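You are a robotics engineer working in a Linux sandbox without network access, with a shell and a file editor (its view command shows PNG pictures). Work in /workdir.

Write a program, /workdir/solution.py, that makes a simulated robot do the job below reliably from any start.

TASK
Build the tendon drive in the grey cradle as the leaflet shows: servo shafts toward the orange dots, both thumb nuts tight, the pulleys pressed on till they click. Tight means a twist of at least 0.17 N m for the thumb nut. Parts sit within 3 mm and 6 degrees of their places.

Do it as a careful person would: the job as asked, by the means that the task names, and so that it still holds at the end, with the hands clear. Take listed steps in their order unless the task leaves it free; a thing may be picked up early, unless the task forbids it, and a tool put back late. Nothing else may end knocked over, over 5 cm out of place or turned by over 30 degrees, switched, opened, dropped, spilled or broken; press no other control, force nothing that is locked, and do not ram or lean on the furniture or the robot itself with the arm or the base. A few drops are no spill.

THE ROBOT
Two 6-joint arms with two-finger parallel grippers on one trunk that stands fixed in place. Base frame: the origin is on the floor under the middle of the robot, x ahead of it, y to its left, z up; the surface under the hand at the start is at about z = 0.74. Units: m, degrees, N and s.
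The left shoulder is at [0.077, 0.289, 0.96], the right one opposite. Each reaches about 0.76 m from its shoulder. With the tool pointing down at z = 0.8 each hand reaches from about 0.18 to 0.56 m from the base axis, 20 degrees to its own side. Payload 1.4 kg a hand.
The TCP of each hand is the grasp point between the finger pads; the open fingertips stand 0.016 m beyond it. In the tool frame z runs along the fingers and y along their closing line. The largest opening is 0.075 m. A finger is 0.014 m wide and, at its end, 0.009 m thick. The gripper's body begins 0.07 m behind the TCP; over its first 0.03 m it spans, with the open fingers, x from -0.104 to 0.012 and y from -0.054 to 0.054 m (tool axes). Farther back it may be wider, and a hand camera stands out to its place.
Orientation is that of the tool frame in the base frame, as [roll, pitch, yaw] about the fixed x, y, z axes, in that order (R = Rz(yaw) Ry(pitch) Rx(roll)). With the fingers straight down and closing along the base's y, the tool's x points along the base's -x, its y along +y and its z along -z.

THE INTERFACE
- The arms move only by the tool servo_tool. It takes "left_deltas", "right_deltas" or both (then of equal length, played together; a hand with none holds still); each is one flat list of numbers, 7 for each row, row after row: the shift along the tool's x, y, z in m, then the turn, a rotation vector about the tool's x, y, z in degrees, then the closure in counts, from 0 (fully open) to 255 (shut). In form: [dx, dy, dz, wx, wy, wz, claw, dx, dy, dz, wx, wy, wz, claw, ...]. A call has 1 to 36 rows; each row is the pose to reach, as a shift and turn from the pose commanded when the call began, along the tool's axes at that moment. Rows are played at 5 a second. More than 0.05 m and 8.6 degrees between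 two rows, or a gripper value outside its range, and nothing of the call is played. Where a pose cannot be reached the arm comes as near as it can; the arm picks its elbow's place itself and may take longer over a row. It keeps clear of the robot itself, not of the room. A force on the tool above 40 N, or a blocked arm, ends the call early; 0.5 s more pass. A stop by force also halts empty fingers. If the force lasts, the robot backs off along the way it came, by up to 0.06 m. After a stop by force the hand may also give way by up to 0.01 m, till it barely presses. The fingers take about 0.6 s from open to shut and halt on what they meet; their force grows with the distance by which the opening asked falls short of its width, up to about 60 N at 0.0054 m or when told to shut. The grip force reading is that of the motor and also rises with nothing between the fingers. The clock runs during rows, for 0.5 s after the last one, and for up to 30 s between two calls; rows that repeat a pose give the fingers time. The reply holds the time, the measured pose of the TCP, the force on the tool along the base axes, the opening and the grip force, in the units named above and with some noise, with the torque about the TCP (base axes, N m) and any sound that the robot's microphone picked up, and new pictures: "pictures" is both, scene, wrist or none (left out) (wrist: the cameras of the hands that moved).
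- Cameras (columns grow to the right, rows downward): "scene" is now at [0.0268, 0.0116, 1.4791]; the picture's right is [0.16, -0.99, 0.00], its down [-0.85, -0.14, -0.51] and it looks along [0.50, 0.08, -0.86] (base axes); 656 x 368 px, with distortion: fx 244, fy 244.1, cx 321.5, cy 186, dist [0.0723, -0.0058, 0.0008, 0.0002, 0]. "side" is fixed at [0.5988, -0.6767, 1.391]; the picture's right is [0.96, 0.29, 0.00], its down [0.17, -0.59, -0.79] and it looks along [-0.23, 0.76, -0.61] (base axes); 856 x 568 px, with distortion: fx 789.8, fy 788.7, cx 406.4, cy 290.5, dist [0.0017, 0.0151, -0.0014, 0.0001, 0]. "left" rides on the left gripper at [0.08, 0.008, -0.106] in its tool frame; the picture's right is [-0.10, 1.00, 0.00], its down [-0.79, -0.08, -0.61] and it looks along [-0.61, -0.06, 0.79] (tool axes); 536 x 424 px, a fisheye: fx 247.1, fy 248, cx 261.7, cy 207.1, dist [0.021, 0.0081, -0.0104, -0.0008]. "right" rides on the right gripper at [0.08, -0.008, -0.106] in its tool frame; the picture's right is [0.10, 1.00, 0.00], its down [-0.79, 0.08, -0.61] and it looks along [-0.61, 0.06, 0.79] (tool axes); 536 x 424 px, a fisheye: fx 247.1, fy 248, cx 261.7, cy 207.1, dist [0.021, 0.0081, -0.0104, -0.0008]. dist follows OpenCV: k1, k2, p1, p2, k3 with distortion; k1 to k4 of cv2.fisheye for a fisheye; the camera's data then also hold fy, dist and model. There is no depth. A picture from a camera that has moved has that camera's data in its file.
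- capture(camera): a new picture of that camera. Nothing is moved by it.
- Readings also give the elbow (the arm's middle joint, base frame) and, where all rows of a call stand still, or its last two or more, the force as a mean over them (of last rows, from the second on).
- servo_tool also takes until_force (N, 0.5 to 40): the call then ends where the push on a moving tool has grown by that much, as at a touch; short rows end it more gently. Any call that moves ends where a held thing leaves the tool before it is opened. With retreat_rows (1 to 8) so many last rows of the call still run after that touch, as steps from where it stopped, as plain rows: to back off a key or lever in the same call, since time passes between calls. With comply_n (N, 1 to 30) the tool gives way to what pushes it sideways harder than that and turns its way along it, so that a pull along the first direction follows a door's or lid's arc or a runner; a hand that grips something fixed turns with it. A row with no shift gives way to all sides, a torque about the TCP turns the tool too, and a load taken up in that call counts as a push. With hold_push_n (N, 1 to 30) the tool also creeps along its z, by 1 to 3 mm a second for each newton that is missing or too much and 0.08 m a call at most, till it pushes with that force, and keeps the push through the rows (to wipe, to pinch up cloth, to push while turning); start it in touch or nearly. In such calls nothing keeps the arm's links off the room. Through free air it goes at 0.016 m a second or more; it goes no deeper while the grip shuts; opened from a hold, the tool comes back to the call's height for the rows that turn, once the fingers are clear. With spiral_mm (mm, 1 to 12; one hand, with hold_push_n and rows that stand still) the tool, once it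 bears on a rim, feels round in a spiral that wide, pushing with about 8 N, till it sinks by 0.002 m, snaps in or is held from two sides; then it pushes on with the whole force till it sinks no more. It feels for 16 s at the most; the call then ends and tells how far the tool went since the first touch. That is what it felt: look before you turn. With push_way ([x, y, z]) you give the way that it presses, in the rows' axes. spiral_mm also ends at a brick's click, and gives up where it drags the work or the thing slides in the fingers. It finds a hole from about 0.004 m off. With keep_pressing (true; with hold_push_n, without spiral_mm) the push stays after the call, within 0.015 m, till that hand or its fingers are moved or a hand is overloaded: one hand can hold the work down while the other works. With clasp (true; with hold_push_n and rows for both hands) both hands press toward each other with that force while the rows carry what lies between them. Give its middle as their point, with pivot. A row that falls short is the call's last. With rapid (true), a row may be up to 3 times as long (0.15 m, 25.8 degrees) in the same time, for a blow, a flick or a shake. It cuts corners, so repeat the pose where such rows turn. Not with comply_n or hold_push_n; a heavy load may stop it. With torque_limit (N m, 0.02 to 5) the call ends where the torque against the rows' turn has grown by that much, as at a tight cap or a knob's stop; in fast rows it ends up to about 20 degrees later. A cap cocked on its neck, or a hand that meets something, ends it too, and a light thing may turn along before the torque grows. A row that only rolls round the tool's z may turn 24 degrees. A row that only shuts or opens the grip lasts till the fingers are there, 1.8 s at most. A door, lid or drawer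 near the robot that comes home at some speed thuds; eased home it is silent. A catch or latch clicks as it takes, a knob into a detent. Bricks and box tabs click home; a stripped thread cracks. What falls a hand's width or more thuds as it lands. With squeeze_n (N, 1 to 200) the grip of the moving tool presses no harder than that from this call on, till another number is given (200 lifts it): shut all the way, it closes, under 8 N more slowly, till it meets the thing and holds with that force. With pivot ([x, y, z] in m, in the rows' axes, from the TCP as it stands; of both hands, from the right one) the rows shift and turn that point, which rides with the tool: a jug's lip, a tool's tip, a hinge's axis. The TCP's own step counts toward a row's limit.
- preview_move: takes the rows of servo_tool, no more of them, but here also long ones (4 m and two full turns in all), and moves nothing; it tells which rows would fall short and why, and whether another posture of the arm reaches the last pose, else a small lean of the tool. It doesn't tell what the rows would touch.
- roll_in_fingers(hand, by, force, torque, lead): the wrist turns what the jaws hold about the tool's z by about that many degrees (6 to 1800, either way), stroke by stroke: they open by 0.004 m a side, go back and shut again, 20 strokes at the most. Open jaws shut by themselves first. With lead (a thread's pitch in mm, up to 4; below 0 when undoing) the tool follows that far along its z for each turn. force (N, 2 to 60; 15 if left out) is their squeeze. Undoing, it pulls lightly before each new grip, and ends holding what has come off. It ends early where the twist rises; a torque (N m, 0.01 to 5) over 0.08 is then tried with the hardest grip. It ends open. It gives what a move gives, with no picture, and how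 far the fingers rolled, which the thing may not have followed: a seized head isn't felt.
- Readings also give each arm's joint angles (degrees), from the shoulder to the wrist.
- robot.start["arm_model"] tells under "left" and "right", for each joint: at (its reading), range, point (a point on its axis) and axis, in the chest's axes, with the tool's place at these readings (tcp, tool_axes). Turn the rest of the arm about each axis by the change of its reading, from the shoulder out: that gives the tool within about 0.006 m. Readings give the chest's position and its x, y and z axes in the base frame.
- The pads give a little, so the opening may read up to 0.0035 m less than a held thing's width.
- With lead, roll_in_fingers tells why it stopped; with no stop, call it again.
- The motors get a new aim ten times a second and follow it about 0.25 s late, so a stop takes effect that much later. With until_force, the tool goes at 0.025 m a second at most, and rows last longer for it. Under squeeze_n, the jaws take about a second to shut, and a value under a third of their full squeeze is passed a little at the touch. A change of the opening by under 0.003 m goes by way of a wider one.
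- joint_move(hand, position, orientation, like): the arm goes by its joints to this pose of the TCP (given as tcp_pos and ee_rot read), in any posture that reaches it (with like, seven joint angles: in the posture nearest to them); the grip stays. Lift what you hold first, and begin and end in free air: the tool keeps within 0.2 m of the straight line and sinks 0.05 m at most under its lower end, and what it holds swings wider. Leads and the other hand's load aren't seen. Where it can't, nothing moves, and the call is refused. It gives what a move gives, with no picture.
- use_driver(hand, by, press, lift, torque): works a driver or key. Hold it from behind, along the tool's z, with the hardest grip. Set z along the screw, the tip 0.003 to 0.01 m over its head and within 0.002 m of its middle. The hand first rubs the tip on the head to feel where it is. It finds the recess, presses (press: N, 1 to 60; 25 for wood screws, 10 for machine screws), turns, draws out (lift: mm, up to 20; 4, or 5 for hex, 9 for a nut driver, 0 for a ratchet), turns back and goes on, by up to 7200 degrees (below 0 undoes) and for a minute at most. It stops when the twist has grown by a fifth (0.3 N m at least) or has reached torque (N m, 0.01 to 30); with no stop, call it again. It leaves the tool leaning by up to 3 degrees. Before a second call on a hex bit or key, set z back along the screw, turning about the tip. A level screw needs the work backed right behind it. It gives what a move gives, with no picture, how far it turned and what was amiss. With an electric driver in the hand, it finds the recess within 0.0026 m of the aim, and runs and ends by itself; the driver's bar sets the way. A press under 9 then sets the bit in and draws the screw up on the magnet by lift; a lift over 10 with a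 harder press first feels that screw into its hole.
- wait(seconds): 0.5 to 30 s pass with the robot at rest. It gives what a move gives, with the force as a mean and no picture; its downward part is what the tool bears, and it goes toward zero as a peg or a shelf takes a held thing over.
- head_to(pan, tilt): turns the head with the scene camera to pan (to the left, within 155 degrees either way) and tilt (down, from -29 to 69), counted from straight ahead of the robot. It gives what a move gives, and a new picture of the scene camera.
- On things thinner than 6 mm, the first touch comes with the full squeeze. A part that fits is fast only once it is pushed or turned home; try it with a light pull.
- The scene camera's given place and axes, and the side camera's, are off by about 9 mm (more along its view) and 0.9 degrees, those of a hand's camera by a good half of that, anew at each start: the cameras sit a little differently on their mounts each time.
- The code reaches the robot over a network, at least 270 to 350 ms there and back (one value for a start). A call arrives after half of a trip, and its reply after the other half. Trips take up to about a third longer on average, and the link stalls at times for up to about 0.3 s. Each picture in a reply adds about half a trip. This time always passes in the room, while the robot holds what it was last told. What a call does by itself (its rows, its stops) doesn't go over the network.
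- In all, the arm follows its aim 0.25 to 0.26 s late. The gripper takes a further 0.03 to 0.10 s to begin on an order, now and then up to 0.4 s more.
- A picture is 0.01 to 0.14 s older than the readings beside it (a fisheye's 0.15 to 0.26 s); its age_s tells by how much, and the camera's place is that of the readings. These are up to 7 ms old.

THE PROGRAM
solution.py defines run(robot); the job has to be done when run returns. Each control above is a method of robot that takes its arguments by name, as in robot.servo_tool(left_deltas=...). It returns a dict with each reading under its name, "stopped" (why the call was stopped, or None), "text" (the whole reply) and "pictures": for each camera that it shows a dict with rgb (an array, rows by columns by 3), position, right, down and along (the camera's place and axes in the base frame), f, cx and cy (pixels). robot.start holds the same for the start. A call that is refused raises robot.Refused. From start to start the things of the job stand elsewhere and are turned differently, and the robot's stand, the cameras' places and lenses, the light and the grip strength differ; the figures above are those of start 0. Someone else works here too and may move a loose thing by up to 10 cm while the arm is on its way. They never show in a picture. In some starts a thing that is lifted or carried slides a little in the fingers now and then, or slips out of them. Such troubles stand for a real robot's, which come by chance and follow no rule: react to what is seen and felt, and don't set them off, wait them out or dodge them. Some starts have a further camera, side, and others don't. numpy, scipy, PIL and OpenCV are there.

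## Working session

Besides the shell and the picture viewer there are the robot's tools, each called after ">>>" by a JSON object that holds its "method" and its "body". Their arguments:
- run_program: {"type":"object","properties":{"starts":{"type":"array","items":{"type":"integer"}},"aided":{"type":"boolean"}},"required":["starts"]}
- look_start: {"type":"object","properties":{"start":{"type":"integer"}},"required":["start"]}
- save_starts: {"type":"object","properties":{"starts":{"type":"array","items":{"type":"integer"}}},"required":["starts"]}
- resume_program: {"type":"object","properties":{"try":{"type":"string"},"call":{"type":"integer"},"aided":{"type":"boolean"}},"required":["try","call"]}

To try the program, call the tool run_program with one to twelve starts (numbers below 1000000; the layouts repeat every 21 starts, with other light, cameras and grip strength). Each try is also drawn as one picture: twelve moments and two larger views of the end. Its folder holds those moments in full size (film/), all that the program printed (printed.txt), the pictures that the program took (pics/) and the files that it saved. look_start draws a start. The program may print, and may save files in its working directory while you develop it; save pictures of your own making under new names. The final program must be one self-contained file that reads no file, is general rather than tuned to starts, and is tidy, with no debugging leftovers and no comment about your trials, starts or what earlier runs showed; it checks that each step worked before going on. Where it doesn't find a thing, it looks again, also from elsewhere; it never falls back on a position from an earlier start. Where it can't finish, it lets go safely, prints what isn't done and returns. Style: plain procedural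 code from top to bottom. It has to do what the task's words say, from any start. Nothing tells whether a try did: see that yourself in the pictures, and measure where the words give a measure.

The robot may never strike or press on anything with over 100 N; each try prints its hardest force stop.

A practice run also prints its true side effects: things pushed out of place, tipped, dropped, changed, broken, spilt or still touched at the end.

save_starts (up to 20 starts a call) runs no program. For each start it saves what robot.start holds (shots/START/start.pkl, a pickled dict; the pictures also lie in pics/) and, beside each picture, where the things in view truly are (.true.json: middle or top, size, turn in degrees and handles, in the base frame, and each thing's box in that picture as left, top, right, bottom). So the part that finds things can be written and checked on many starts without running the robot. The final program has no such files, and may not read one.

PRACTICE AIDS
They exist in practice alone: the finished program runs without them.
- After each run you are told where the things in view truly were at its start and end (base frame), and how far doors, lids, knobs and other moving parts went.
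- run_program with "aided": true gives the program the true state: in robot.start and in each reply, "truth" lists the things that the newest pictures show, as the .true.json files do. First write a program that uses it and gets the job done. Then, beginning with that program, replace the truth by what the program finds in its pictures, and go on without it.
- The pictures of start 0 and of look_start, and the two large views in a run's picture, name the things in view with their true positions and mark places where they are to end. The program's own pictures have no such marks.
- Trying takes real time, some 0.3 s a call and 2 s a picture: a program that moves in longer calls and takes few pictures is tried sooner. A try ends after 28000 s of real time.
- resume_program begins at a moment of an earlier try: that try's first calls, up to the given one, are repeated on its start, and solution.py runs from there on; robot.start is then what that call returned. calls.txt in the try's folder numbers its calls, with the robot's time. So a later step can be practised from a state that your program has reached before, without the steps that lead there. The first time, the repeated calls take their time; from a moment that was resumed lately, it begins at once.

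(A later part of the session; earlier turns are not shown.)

```bash
cd /workdir; ls; ls dev dev/src; wc -l dev/src/*.py
```

```text
dev
pics
runs
shots
solution.py
start0
tmp
dev:
base.py
build.py
bundle.py
bundle2.py
devtail.py
e1.py
e2.py
e3.py
ed.py
embed.py
exp_lib.py
lib.py
models.py
n.sh
rl.py
s.py
shapes_param.py
src
src_v022
src_v024
src_v027
src_v029
src_v030
sv.py
tools.py
vis.py
vtools.py
x1.py
x10.py
x11.py
x2.py
x3.py
x4.py
x5.py
x6.py
x7.py
x8.py
x9.py

dev/src:
1_geometry.py
2_shapes.py
3_vision.py
4_planning.py
5_arms.py
6_survey.py
7_handling.py
8_run.py
  116 dev/src/1_geometry.py
  141 dev/src/2_shapes.py
  320 dev/src/3_vision.py
  199 dev/src/4_planning.py
  208 dev/src/5_arms.py
  209 dev/src/6_survey.py
  352 dev/src/7_handling.py
   90 dev/src/8_run.py
 1635 total
```

```bash
cd /workdir; cat dev/src/1_geometry.py dev/src/2_shapes.py
```

```text
"""Builds the tendon drive in its cradle: three servos, the clamp plate, two thumb nuts, three pulleys.

The head camera finds the parts. The hand cameras measure them by fitting their shapes to the edges in the
picture, and the same fits of the cradle tell how far the arms' joints lie from their readings.
Lengths are in m and angles in degrees; shapes are given in mm.
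"""
import functools
import itertools

import cv2
import numpy as np
from scipy.optimize import least_squares
from scipy.spatial.transform import Rotation

TABLE = 0.74
UP = np.array([0.0, 0.0, 1.0])
SIDE = {"left": 1.0, "right": -1.0}


# ---------------------------------------------------------------- poses and the arms' geometry

def rot(vector):
    return cv2.Rodrigues(np.asarray(vector, float))[0]


def rotvec(pose):
    return Rotation.from_matrix(pose[..., :3, :3]).as_rotvec()


def frame(position=(0, 0, 0), turn=np.eye(3)):
    pose = np.eye(4)
    pose[:3, :3] = turn
    pose[:3, 3] = position
    return pose


def inv(pose):
    return np.linalg.inv(pose)


def carry(pose, points):
    return np.asarray(points) @ pose[:3, :3].T + pose[:3, 3]


def yawed(degrees):
    return rot(UP * np.radians(degrees))


def yaw_of(pose):
    return np.degrees(np.arctan2(pose[1, 0], pose[0, 0]))


def raised(pose, height):
    return frame(UP * height) @ pose


def spun(pose, point, degrees):
    """The pose turned about the upright line through a point."""
    return frame(point, yawed(degrees)) @ frame(-np.asarray(point)) @ pose


def apart(one, other):
    """The distance and the angle between two poses."""
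    return np.linalg.norm(one[:3, 3] - other[:3, 3]), np.degrees(np.linalg.norm(rotvec(inv(one) @ other)))


def between(one, other, share):
    return frame(one[:3, 3] + share * (other - one)[:3, 3], one[:3, :3] @ rot(share * rotvec(inv(one) @ other)))


def tool_turn(heading, tilt, roll=0.0):
    """Fingers down, the camera behind them as seen along heading, the tips leaning ahead by tilt."""
    return yawed(heading) @ rot([np.radians(roll), 0, 0]) @ rot([0, -np.radians(tilt), 0]) @ np.diag([-1.0, 1.0, -1.0])


def shoulder_of(hand):
    return np.array([0.06, 0.3 * SIDE[hand], 0.96])


UPPER_ARM, FOREARM, ELBOW_STRAIGHT = 0.264, 0.25224, 13.76
LOW = np.array([-100.0, -85.0, ELBOW_STRAIGHT + 7, -85.0, 12.0, -115.0])
HIGH = np.array([100.0, 115.0, 165.0, 85.5, 168.0, 115.0])


def joints_for(hand, pose):
    """The six joint angles for a tool pose, or for a stack of them; out of reach, the elbow comes out straight."""
    side, x, z = SIDE[hand], pose[..., :3, 0], pose[..., :3, 2]
    wrist = pose[..., :3, 3] - 0.044 * x - 0.1663 * z - shoulder_of(hand)
    swing = np.arctan2(wrist[..., 1], wrist[..., 0])
    out = np.stack([np.cos(swing), np.sin(swing), 0 * swing], -1)
    across = np.cross(UP, out)
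    ahead = np.cross(z, across)
    ahead /= np.linalg.norm(ahead, axis=-1, keepdims=True) + 1e-12
    bend = wrist - 0.074 * np.cross(across, ahead)
    far, high = (bend * out).sum(-1) - 0.02, bend[..., 2]
    elbow = np.arccos(np.clip((far ** 2 + high ** 2 - UPPER_ARM ** 2 - FOREARM ** 2) / (2 * UPPER_ARM * FOREARM), -1, 1))
    shoulder = np.arctan2(far, high) - np.arctan2(FOREARM * np.sin(elbow), UPPER_ARM + FOREARM * np.cos(elbow))
    elbow = elbow + np.radians(ELBOW_STRAIGHT)
    pitch = np.arctan2(-ahead[..., 2], (ahead * out).sum(-1)) - shoulder - elbow + np.pi
    lean = np.pi / 2 + side * np.arcsin(np.clip((z * across).sum(-1), -1, 1))
    roll = side * np.arctan2((np.cross(ahead, x) * z).sum(-1), -(ahead * x).sum(-1))
    return np.degrees(np.stack([-side * swing, shoulder, elbow, pitch, lean, roll], -1))


def pose_at(hand, joints):
    side = SIDE[hand]
    swing, shoulder, elbow, pitch, lean, roll = np.radians(joints)
    out = np.array([np.cos(swing), -side * np.sin(swing), 0.0])
    across = np.array([-out[1], out[0], 0.0])
    fore, level = shoulder + elbow - np.radians(ELBOW_STRAIGHT), shoulder + elbow + pitch - np.pi
    bend = 0.02 * out + UPPER_ARM * (np.sin(shoulder) * out + np.cos(shoulder) * UP) + FOREARM * (np.sin(fore) * out + np.cos(fore) * UP)
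    ahead, down = np.cos(level) * out - np.sin(level) * UP, -np.sin(level) * out - np.cos(level) * UP
    z = np.sin(lean) * down - side * np.cos(lean) * across
    x = side * np.sin(roll) * np.cross(z, ahead) - np.cos(roll) * ahead
    return frame(shoulder_of(hand) + bend + 0.074 * down + 0.044 * x + 0.1663 * z, np.column_stack([x, np.cross(z, x), z]))


# ---------------------------------------------------------------- the things' shapes

WOOD, GREY, ORANGE, WHITE, BLACK, BRASS, STEEL = range(7)
TINTS = np.array([[[165, 120, 70], [165, 120, 70]], [[50, 53, 53], [113, 118, 116]], [[95, 35, 8], [205, 105, 42]],
                  [[120, 115, 100], [220, 220, 212]], [[28, 26, 23], [42, 42, 41]], [[110, 65, 12], [200, 175, 75]],
                  [[130, 130, 128], [190, 190, 188]]], float)  # for each paint: upright faces, level faces


def box(x, y, z, paint=BLACK, holes=(), corner=0.0):
    """A box between the given bounds; edges are left out within `corner` of its upright edges."""
    return {"lo": np.array([min(x), min(y), z[0]]) / 1e3, "hi": np.array([max(x), max(y), z[1]]) / 1e3,
            "round": False, "paint": paint, "holes": holes, "corner": corner / 1e3}


def rod(x, y, radius, z, paint=BLACK, holes=()):
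    return dict(box((x - radius, x + radius), (y - radius, y + radius), z, paint, holes), round=True)


POCKETS = ((1, -38), (-1, 0), (1, 38))  # for each pocket: the end that has the dots, and its place along the cradle
STUDS = (-85, 85)
SHAPES = {
    "cradle": [box((-45.7, 45.7), (-99.6, 99.6), (1.1, 6.1), GREY),
               box((-30.9, 30.9), (-59.7, 59.7), (6.1, 23.8), GREY, [box((-20.8, 20.8), (y - 10.7, y + 10.7), (6, 40)) for _, y in POCKETS], 3),
               *[box((-20.8, 20.8), (y - 10.7, y + 10.7), (6, 6.5)) for _, y in POCKETS],
               *[box((-11.7, 11.7), (99.6 * end, 121.8 * end), (0.8, 4.2), GREY) for end in (-1, 1)],
               *[rod(0, y, 7.7, (6.1, 42), GREY) for y in STUDS], *[rod(0, y, 2.2, (42, 59.3), STEEL) for y in STUDS],
               *[rod(38.4 * end, y, 5.6, (6.1, 6.4), ORANGE) for end, y in POCKETS],
               *[rod(26.3 * end, y, 3.05, (23.8, 24.1), ORANGE) for end, y in POCKETS]],
    "servo": [box((-19.5, 19.5), (-9.7, 9.7), (1.2, 37.2)), box((-27, 27), (-9.1, 9.1), (27.8, 29.7)),
              rod(10, 0, 5.8, (37.2, 43)), rod(10, 0, 2.4, (43, 49.4), BRASS)],
    "plate": [box((-23.4, 23.4), (-98.3, 98.3), (0.5, 5), WHITE,
                  [rod(10 * end, y, 7, (-1, 9)) for end, y in POCKETS] + [rod(0, y, 2.95, (-1, 9)) for y in STUDS], 7)],
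    "rest": [box((-29.7, 29.7), (57.6 * end, 66.5 * end), (1.1, 14.2)) for end in (-1, 1)],
    "nut": [rod(0, 0, radius, z, BRASS, [rod(0, 0, 3, (-1, 20))]) for radius, z in ((12.2, (3.3, 13.3)), (7, (0, 3.3)))],
    "pulley": [rod(0, 0, 14.05, (1.4, 14.05), ORANGE), rod(0, 0, 2.9, (13.9, 14.1), STEEL)],
}
ROUND, SMALL = ("nut", "pulley"), ("nut", "pulley", "servo")
REST_HEIGHT = 0.0145
PLACES = {  # where the parts belong, in the cradle's frame and in the leaflet's order
    "servo": [frame([0, y / 1e3, 0.006], yawed(90 - 90 * end)) for end, y in POCKETS],
    "plate": [frame([0, 0, 0.0428])],
    "nut": [frame([0, y / 1e3, 0.0475]) for y in STUDS],
    "pulley": [frame([0.01 * end, y / 1e3, 0.049]) for end, y in POCKETS]}


UPRIGHT, ON_EDGE, UPSIDE_DOWN = (0, 0, 0), (0, 90, 0), (0, 180, 0)  # how a part can lie, as rotation vectors
FALLS = {"servo": [(0, 75, 0), (0, -75, 0), (90, 0, 0), (-90, 0, 0), (0, -156, 0)], "plate": [],
         "nut": [ON_EDGE, UPSIDE_DOWN], "pulley": [ON_EDGE, UPSIDE_DOWN]}


def thing_at(kind, pose, fall=UPRIGHT):
    return {"kind": kind, "pose": pose, "fall": fall}


def without(things, thing):
    return [other for other in things if other is not thing]


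def span(shape, eye, rays):
    """Where the rays enter and leave a shape, and the axes of the faces that they cross there."""
    a, b = (shape["lo"] - eye) / rays, (shape["hi"] - eye) / rays
    near, far = np.minimum(a, b), np.maximum(a, b)
    if shape["round"]:
        off = eye[:2] - (shape["lo"][:2] + shape["hi"][:2]) / 2
        flat, toward = (rays[:, :2] ** 2).sum(1), rays[:, :2] @ off
        square = toward ** 2 - flat * (off @ off - (shape["hi"][0] - shape["lo"][0]) ** 2 / 4)
        root = np.sqrt(np.maximum(square, 0))
        near[:, :2] = ((-toward - root) / flat)[:, None]
        far[:, :2] = np.where(square > 0, (root - toward) / flat, -1.0)[:, None]
    return near.max(1), far.min(1), near.argmax(1), far.argmin(1)


BOUNDS = {kind: {"lo": np.min([shape["lo"] for shape in shapes], 0), "hi": np.max([shape["hi"] for shape in shapes], 0), "round": False}
          for kind, shapes in SHAPES.items()}


def middle_of(thing):
    bounds = BOUNDS[thing["kind"]]
    return carry(thing["pose"], (bounds["lo"] + bounds["hi"]) / 2)


def points_of(thing):
    return carry(thing["pose"], outline(SHAPES[thing["kind"]], np.ones(3), 0.004)[0])


def lying(kind, fall):
    """The pose of a part that has fallen over and rests at the origin."""
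    thing = thing_at(kind, frame(turn=rot(np.radians(fall))))
    return frame(-np.array([*middle_of(thing)[:2], points_of(thing)[:, 2].min()]) * any(fall)) @ thing["pose"]


def cast(things, eye, rays):
    """The depth and the tint's number of what each ray meets first; the table lies behind all."""
    depth, tint = np.full(len(rays), 9.0), np.full(len(rays), 2 * WOOD)
    for thing in things:
        pose = thing["pose"]
        origin, ways = (eye - pose[:3, 3]) @ pose[:3, :3], rays @ pose[:3, :3] + 1e-12
        enter, leave, _, _ = span(BOUNDS[thing["kind"]], origin, ways)
        some = np.flatnonzero((enter < leave) & (leave > 0))
        for shape in SHAPES[thing["kind"]] if len(some) else ():
            enter, leave, axis, _ = span(shape, origin, ways[some])
            for hole in shape["holes"]:
                begin, end, _, wall = span(hole, origin, ways[some])
                through = (begin <= enter) & (enter < end)
                enter, axis = np.where(through, end, enter), np.where(through, wall, axis)
            hit = (enter < leave) & (enter > 0) & (enter < depth[some])
            depth[some[hit]], tint[some[hit]] = enter[hit], 2 * shape["paint"] + (axis[hit] == np.abs(pose[2, :3]).argmax())
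    return depth, tint


def outline(shapes, eye, step):
    """Points on the shapes' edges and on their outlines as seen from eye, with the edges' directions."""
    points, ways, lines = [], [], []
    for solid in shapes:
        for shape in (solid, *solid["holes"]):
            lo, hi = shape["lo"], shape["hi"]
            levels = max(lo[2], solid["lo"][2]), min(hi[2], solid["hi"][2])
            if shape["round"]:
                middle, radius = (lo + hi) / 2, (hi[0] - lo[0]) / 2
                angles = np.linspace(0, 2 * np.pi, max(10, int(2 * np.pi * radius / step)), endpoint=False)
                for z in levels if levels[1] - levels[0] > 0.0006 else levels[1:]:
                    points.append(np.column_stack([middle[0] + radius * np.cos(angles), middle[1] + radius * np.sin(angles), 0 * angles + z]))
                    ways.append(np.column_stack([-np.sin(angles), np.cos(angles), 0 * angles]))
                off = eye[:2] - middle[:2]
                spread = np.arccos(min(1.0, radius / (np.linalg.norm(off) + 1e-9)))
                posts = [middle[:2] + radius * np.array([np.cos(a), np.sin(a)]) for a in np.arctan2(off[1], off[0]) + np.array([-spread, spread])]
            else:
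                posts = [(lo[0], lo[1]), (hi[0], lo[1]), (hi[0], hi[1]), (lo[0], hi[1])]
                lines += [((*posts[k - 1], z), (*posts[k], z), shape["corner"] + 0.0005) for z in levels for k in range(4)]
            if shape is solid and shape["corner"] < 0.001:
                lines += [((*post, levels[0]), (*post, levels[1]), 0.0003) for post in posts]
    for begin, end, margin in lines:
        way = np.subtract(end, begin)
        length = np.linalg.norm(way)
        count = int((length - 2 * margin) / step)
        if count > 0:
            points.append(begin + (margin + (np.arange(count)[:, None] + 0.5) / count * (length - 2 * margin)) * way / length)
            ways.append(np.tile(way / length, (count, 1)))
    return np.vstack(points), np.vstack(ways)
```

```bash
cd /workdir; cat dev/src/4_planning.py
```

```text
# ---------------------------------------------------------------- choosing grasps

def gripper_points():
    """Points on the gripper, its camera and the wrist in mm: x, y, z, and how far each moves with the opening."""
    points = []
    for z in range(16, -45, -4):
        front, thick = np.interp(-z, (-16, -1, 19, 36, 45), (-6, -16, -32, -49, -62)), np.interp(-z, (-16, 12, 35, 50), (8, 9, 16, 22))
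        points += itertools.product(np.linspace(front, 7.5, int(-front / 7) + 3), (0, thick), [z])
    points += itertools.product(np.linspace(-100, 8, 8), (0, 12, 25), [-45])
    fingers = [(x, y * side, z, side / 2) for x, y, z in points for side in (-1, 1)]
    body = itertools.product(np.linspace(-104, 12, 6), np.linspace(-54, 54, 6), [-70], [0])
    camera = [(x, y, z, 0) for x, z in ((70, -113), (80, -106), (86, -101), (97, -116), (107.5, -131.5)) for y in range(-21, 22, 7)]
    wrist = itertools.product((-80, -8), (-36, 36), [-195], [0])
    return np.array([*fingers, *body, *camera, *wrist], float)


GRIPPER = gripper_points()
HEADROOM = 0.006 * (GRIPPER[:, 2] < -44)  # kept over things by the points that are far from the fingertips
PADS = np.array([0, 0, 0.008])
MARGINS = (2, 4, 7, 12, 20)  # room beside the gripper, in mm
LAST_RESORT = 1000
CRAMPED = (np.inf, 2 * LAST_RESORT, 9, 5, 2.5, 1, 0)  # the cost of hitting a thing, of brushing it, and of having each of the margins
HOVER, LOOSE = 0.055, 0.007
STAND_FRONT, STAND_TOP = 0.185, 0.885  # the robot's own stand
STROKE_COST = 600  # for a nut, this over the length of its strokes
TIPPING = 80  # by how much a fallen part is turned toward upright in one move
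FAR_GRASPS = (  # for round parts at the end of the reach: tilt, the fingertips' height and how short of the middle the pads are in mm, cost
    (53, 2, 2, 7), (55, 2, 2, 8), (56, 3, 4, 10), (53, 6, 3, 11), (57, 5, 4, 13), (50, 8, 4, 14), (54, 8.5, 4, 16), (58, 8, 4, 17))
SPINS = np.array([frame(turn=yawed(angle)) for angle in range(0, 360, 10)])


def gripper_at(poses, gap):
    """The gripper's points for a tool pose, or for a stack of them."""
    points = GRIPPER[:, :3] / 1e3 + np.outer(GRIPPER[:, 3], [0, gap, 0])
    return points @ np.swapaxes(poses[..., :3, :3], -1, -2) + poses[..., None, :3, 3]


def grasp_at(heading, tilt, place, lowest, roll=0.0):
    """The tool's pose on a thing, with the pads at a place and their lowest corner at a height."""
    turn = tool_turn(heading, tilt, roll)
    return frame([*(place - (turn @ PADS)[:2]), lowest - 0.016 * turn[2, 2] + 0.007 * abs(turn[2, 0])], turn)


@functools.cache
def grasps_for(kind, fall):
    """For each way to hold a part: the tool's pose on it, the skew with which the tool comes to it, the width there,
    the opening to come with, the cost, and whether the part can be fitted so or only be put somewhere better."""
    if any(fall):
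        lie, size = lying(kind, fall), BOUNDS[kind]["hi"] * [2, 2, 1]
        *place, height = carry(lie, [0, 0, 0.0287 if kind == "servo" else 0.007])
        ways = [(fall[0], size[0 if fall[0] else 1])] + [(90, size[2])] * (fall == ON_EDGE)
        rows = [(inv(lie) @ grasp_at(heading + turn, tilt, place, max(0.002, height - 0.011, tilt / 1e3 - 0.051)), 0, width, width + 0.014,
                 abs(tilt - 10) / 20, False) for turn, width in ways for heading in (0, 180) for tilt in np.arange(-32, 59, 3)]
    elif kind == "servo":
        rows = [(grasp_at(heading, tilt, (0, 0), 0.0215), 0, 0.0196, 0.034, tilt / 12, tilt <= 35) for heading in (0, 180) for tilt in range(0, 56, 5)]
        rows += [(grasp_at(heading, tilt, (0, 0), 0.0215), 0, 0.054, 0.068, 3 + tilt / 12, False) for heading in (90, 270) for tilt in range(0, 56, 5)]
        rows += [(grasp_at(90 - 90 * end, 55, (-0.012 * end, 0), 0.0215), skew, 0.0196, 0.04, 9 + abs(skew) / 3, False)
                 for end in (-1, 1) for skew in (-14, 0, 14)]
    elif kind == "plate":
        levels = [(-0.004, 0), (0.0001, 0)] + [(-0.005 - abs(roll) / 12e3, roll) for roll in (-12, -8, -4, 4, 8, 12)]
        rows = [(grasp_at(90 * end, tilt, (0, along / 1e3), lowest, roll), 0, 0.0468, 0.06,
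                 tilt ** 2 / 500 + abs(along) / 10 + abs(roll) / 2 + (lowest > 0) + 10 * (abs(along) == 90), tilt <= 40 and abs(along) <= 40)
                for end in (-1, 1) for tilt in range(-20, 51, 10) for along in (*range(-40, 41, 10), -84 * end, -90, 90) for lowest, roll in levels]
    else:
        width, lowest = 2 * BOUNDS[kind]["hi"][0], 0.003 if kind == "nut" else 0.002
        rows = [(grasp_at(0, tilt, (0, 0), lowest), 0, width, width + 0.014, tilt / 8, tilt <= 30) for tilt in range(0, 51, 5)]
        rows += [(frame(turn=yawed(heading)) @ grasp_at(0, tilt, (-short / 1e3, 0), low / 1e3), 0, width, width + 0.014, cost, False)
                 for tilt, low, short, cost in FAR_GRASPS for heading in (0, 5)]
    grasps = dict(zip(("pose", "skew", "width", "gap", "cost", "fits"), map(np.array, zip(*rows))))
    return dict(grasps, approach=np.array([spun(pose, carry(pose, PADS), skew) for pose, skew in zip(grasps["pose"], grasps["skew"])]))


def cells_of(points):
    return ((points[..., :2] - GRID[0, 0, :2] + STEP / 2) * 1e3)[..., ::-1]


def relief_of(ground, things):
    """A map of the height of all that stands on the table, a pixel to a mm."""
    heights = cv2.resize(ground, None, fx=STEP * 1e3, fy=STEP * 1e3, interpolation=cv2.INTER_NEAREST)
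    solids = [carry(thing["pose"], outline([shape], np.ones(3), 0.002)[0]) for thing in things for shape in SHAPES[thing["kind"]]]
    for points in sorted(solids, key=lambda points: points[:, 2].max()):
        cv2.fillConvexPoly(heights, cv2.convexHull(np.rint(cells_of(points)).astype(np.int32)), points[:, 2].max() - TABLE)
    return heights


def reliefs_of(ground, things):
    """That map a little too low, and then a little too high and widened by each of the margins."""
    heights = relief_of(ground, things)
    reliefs, heights = [heights - 0.003], np.where(heights > 0.001, heights + 0.002, heights)
    for growth in np.diff((0, *MARGINS)):
        heights = cv2.dilate(heights, cv2.getStructuringElement(cv2.MORPH_ELLIPSE, (2 * growth + 1, 2 * growth + 1)))
        reliefs.append(heights)
    return reliefs


def strain_at(arm, poses):
    """The cost of poses to the joints: infinite beyond a limit, and high where the elbow is so straight that the arm wobbles."""
    joints = joints_for(arm["hand"], poses)
    room = np.minimum(joints - np.maximum(LOW, LOW + arm["offsets"]), HIGH + arm["offsets"] - joints).min(-1)
    return np.where(room > 0, 3 / (1 + np.abs(room) / 4) + np.interp(joints[..., 2], (24, 32, 38, 46), (13, 6, 2.5, 0)), np.inf)


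def costs_at(arm, poses, gaps, reliefs, hover=HOVER):
    """How ill the tool comes down to each of a stack of poses; infinite where it can't."""
    costs = (strain_at(arm, poses) + strain_at(arm, raised(poses, hover))) / 2
    for failed in arm["failed"]:
        costs += 4 * (np.abs((poses - failed) * [1, 1, 1, 15]).max((-1, -2)) < 0.3)
    gaps = np.broadcast_to(gaps, costs.shape)
    for gap in np.unique(gaps):
        some = np.isfinite(costs) & (gaps == gap)
        points = gripper_at(poses[some], gap)
        cells = cells_of(points)
        heights = np.where((points[..., 0] < STAND_FRONT) & (points[..., 2] < STAND_TOP), -1, points[..., 2] - TABLE)
        heights = np.maximum(heights - HEADROOM, np.minimum(heights, 0.001))
        costs[some] += np.take(CRAMPED, sum((heights > pixels_at(relief, cells)).all(-1) for relief in reliefs))
    return costs


def grasp_costs(arm, kind, pose, tools, gaps, reliefs, hover=HOVER):
    """The costs of the tool's poses on a part, by grasp and by spin; only round parts have more than one spin."""
    spins = SPINS if kind in ROUND else SPINS[:1]
    return costs_at(arm, pose @ spins @ tools[:, None], gaps[:, None], reliefs, hover)


def longest_stroke(costs):
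    """The spin at which the longest clockwise run of possible spins begins, and its length in degrees."""
    runs = [np.argmax(np.isinf(np.roll(costs[::-1], first + 1))) for first in range(len(costs))]
    return int(np.argmax(runs)), 10 * (max(runs) - 1)


def fitting_costs(arm, kind, pose, reliefs):
    """Like grasp_costs, for putting a part in its place in the cradle; a nut needs room for long strokes."""
    grasps = grasps_for(kind, UPRIGHT)
    costs = grasp_costs(arm, kind, pose, grasps["pose"], grasps["width"] + LOOSE, reliefs, 0.04) + np.where(grasps["fits"], 0, np.inf)[:, None]
    for row in costs if kind == "nut" else ():
        first, length = longest_stroke(np.where(row < 8, row, np.inf))
        row[:] = np.inf
        row[first] = STROKE_COST / length if length >= 40 else np.inf
    return costs


def best_move(arm, thing, picking, goal, placing):
    """The cheapest grasp to take a thing to a goal with, given the costs at both ends."""
    grasps = grasps_for(thing["kind"], thing["fall"])
    totals = picking.min(1) + placing.min(1) + grasps["cost"]
    best = totals.argmin()
    return {"arm": arm, "thing": thing, "cost": totals[best], "width": grasps["width"][best], "gap": grasps["gap"][best],
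            "grasp": grasps["pose"][best], "approach": SPINS[picking[best].argmin()] @ grasps["approach"][best],
            "goal": goal @ SPINS[placing[best].argmin()], "place": None, "ease": placing[best].min()}


def free_spots(job, kind, fall, reliefs):
    """Some poses for a part on the bare table, clear of all else, from those nearest to the cradle and the robot.
    One that is not upright may roll, and keeps farther from the table's edge."""
    bounds = cv2.dilate(job["ground"], np.ones((31, 31) if any(fall) else (15, 15), np.uint8))
    spots = GRID[::8, ::8][bounds[::8, ::8] == 0]
    distances = np.linalg.norm(spots - job["built"][0]["pose"][:3, 3] + [0.1, 0, 0], axis=1)
    spots = spots[np.argsort(distances)[:(distances < 0.45).sum()]]
    poses = np.array([frame(spot) for spot in spots])[:, None] @ SPINS[::3] @ lying(kind, fall)
    points = points_of(thing_at(kind, np.eye(4)))[::3] @ np.swapaxes(poses[..., :3, :3], -1, -2) + poses[..., None, :3, 3]
    poses = poses[~pixels_at(reliefs[-1], cells_of(points)).any(-1)][:900]
    return poses[::11 if len(poses) > 500 else 5 if len(poses) > 200 else 1]


def plan_move(job, things):
    """The best next move for one of some like things: to its place, or toward upright if it has fallen over,
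    or else to a spot from which that can be done."""
    arms, kind, fall = job["arms"], things[0]["kind"], things[0]["fall"]
    grasps, reliefs = grasps_for(kind, fall), reliefs_of(job["ground"], job["built"] + job["loose"])

    def picking_at(pose, reliefs):
        return {arm["hand"]: grasp_costs(arm, kind, pose, grasps["approach"], grasps["gap"], reliefs) for arm in arms}

    def placing_at(arm, pose):
        play_room = REST_HEIGHT if kind == "plate" else 0.004 * any(fall)
        return grasp_costs(arm, kind, raised(pose, play_room), grasps["pose"], grasps["gap"], reliefs)

    def direct_move(thing, picking):
        return min((dict(best_move(arm, thing, picking[arm["hand"]], goal, placing), place=number)
                    for arm, number, goal, placing in ends), key=lambda move: move["cost"])

    if any(fall):
        tipped = np.multiply(fall, max(0, 1 - TIPPING / np.linalg.norm(fall)))
        ends = [(arm, None, goal, placing_at(arm, goal)) for goal in free_spots(job, kind, tipped, reliefs) for arm in arms]
    else:
        goals = {number: job["built"][0]["pose"] @ place for number, place in missing(job, kind).items()}
        ends = [(arm, number, goal, fitting_costs(arm, kind, goal, reliefs)) for number, goal in goals.items() for arm in arms]
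    starts = [(thing, picking_at(thing["pose"], reliefs_of(job["ground"], job["built"] + without(job["loose"], thing)))) for thing in things]
    best = min((direct_move(thing, picking) for thing, picking in starts), key=lambda move: move["cost"])
    for pose in free_spots(job, kind, fall, reliefs) if best["cost"] > 13 else ():
        onward = direct_move(thing_at(kind, pose, fall), picking_at(pose, reliefs))["cost"] + 6
        for arm in arms if onward < best["cost"] else ():
            placing = placing_at(arm, pose)
            for thing, picking in starts:
                move = best_move(arm, thing, picking[arm["hand"]], pose, placing)
                best = min(best, dict(move, cost=move["cost"] / 2 + onward), key=lambda move: move["cost"])
    return best
```

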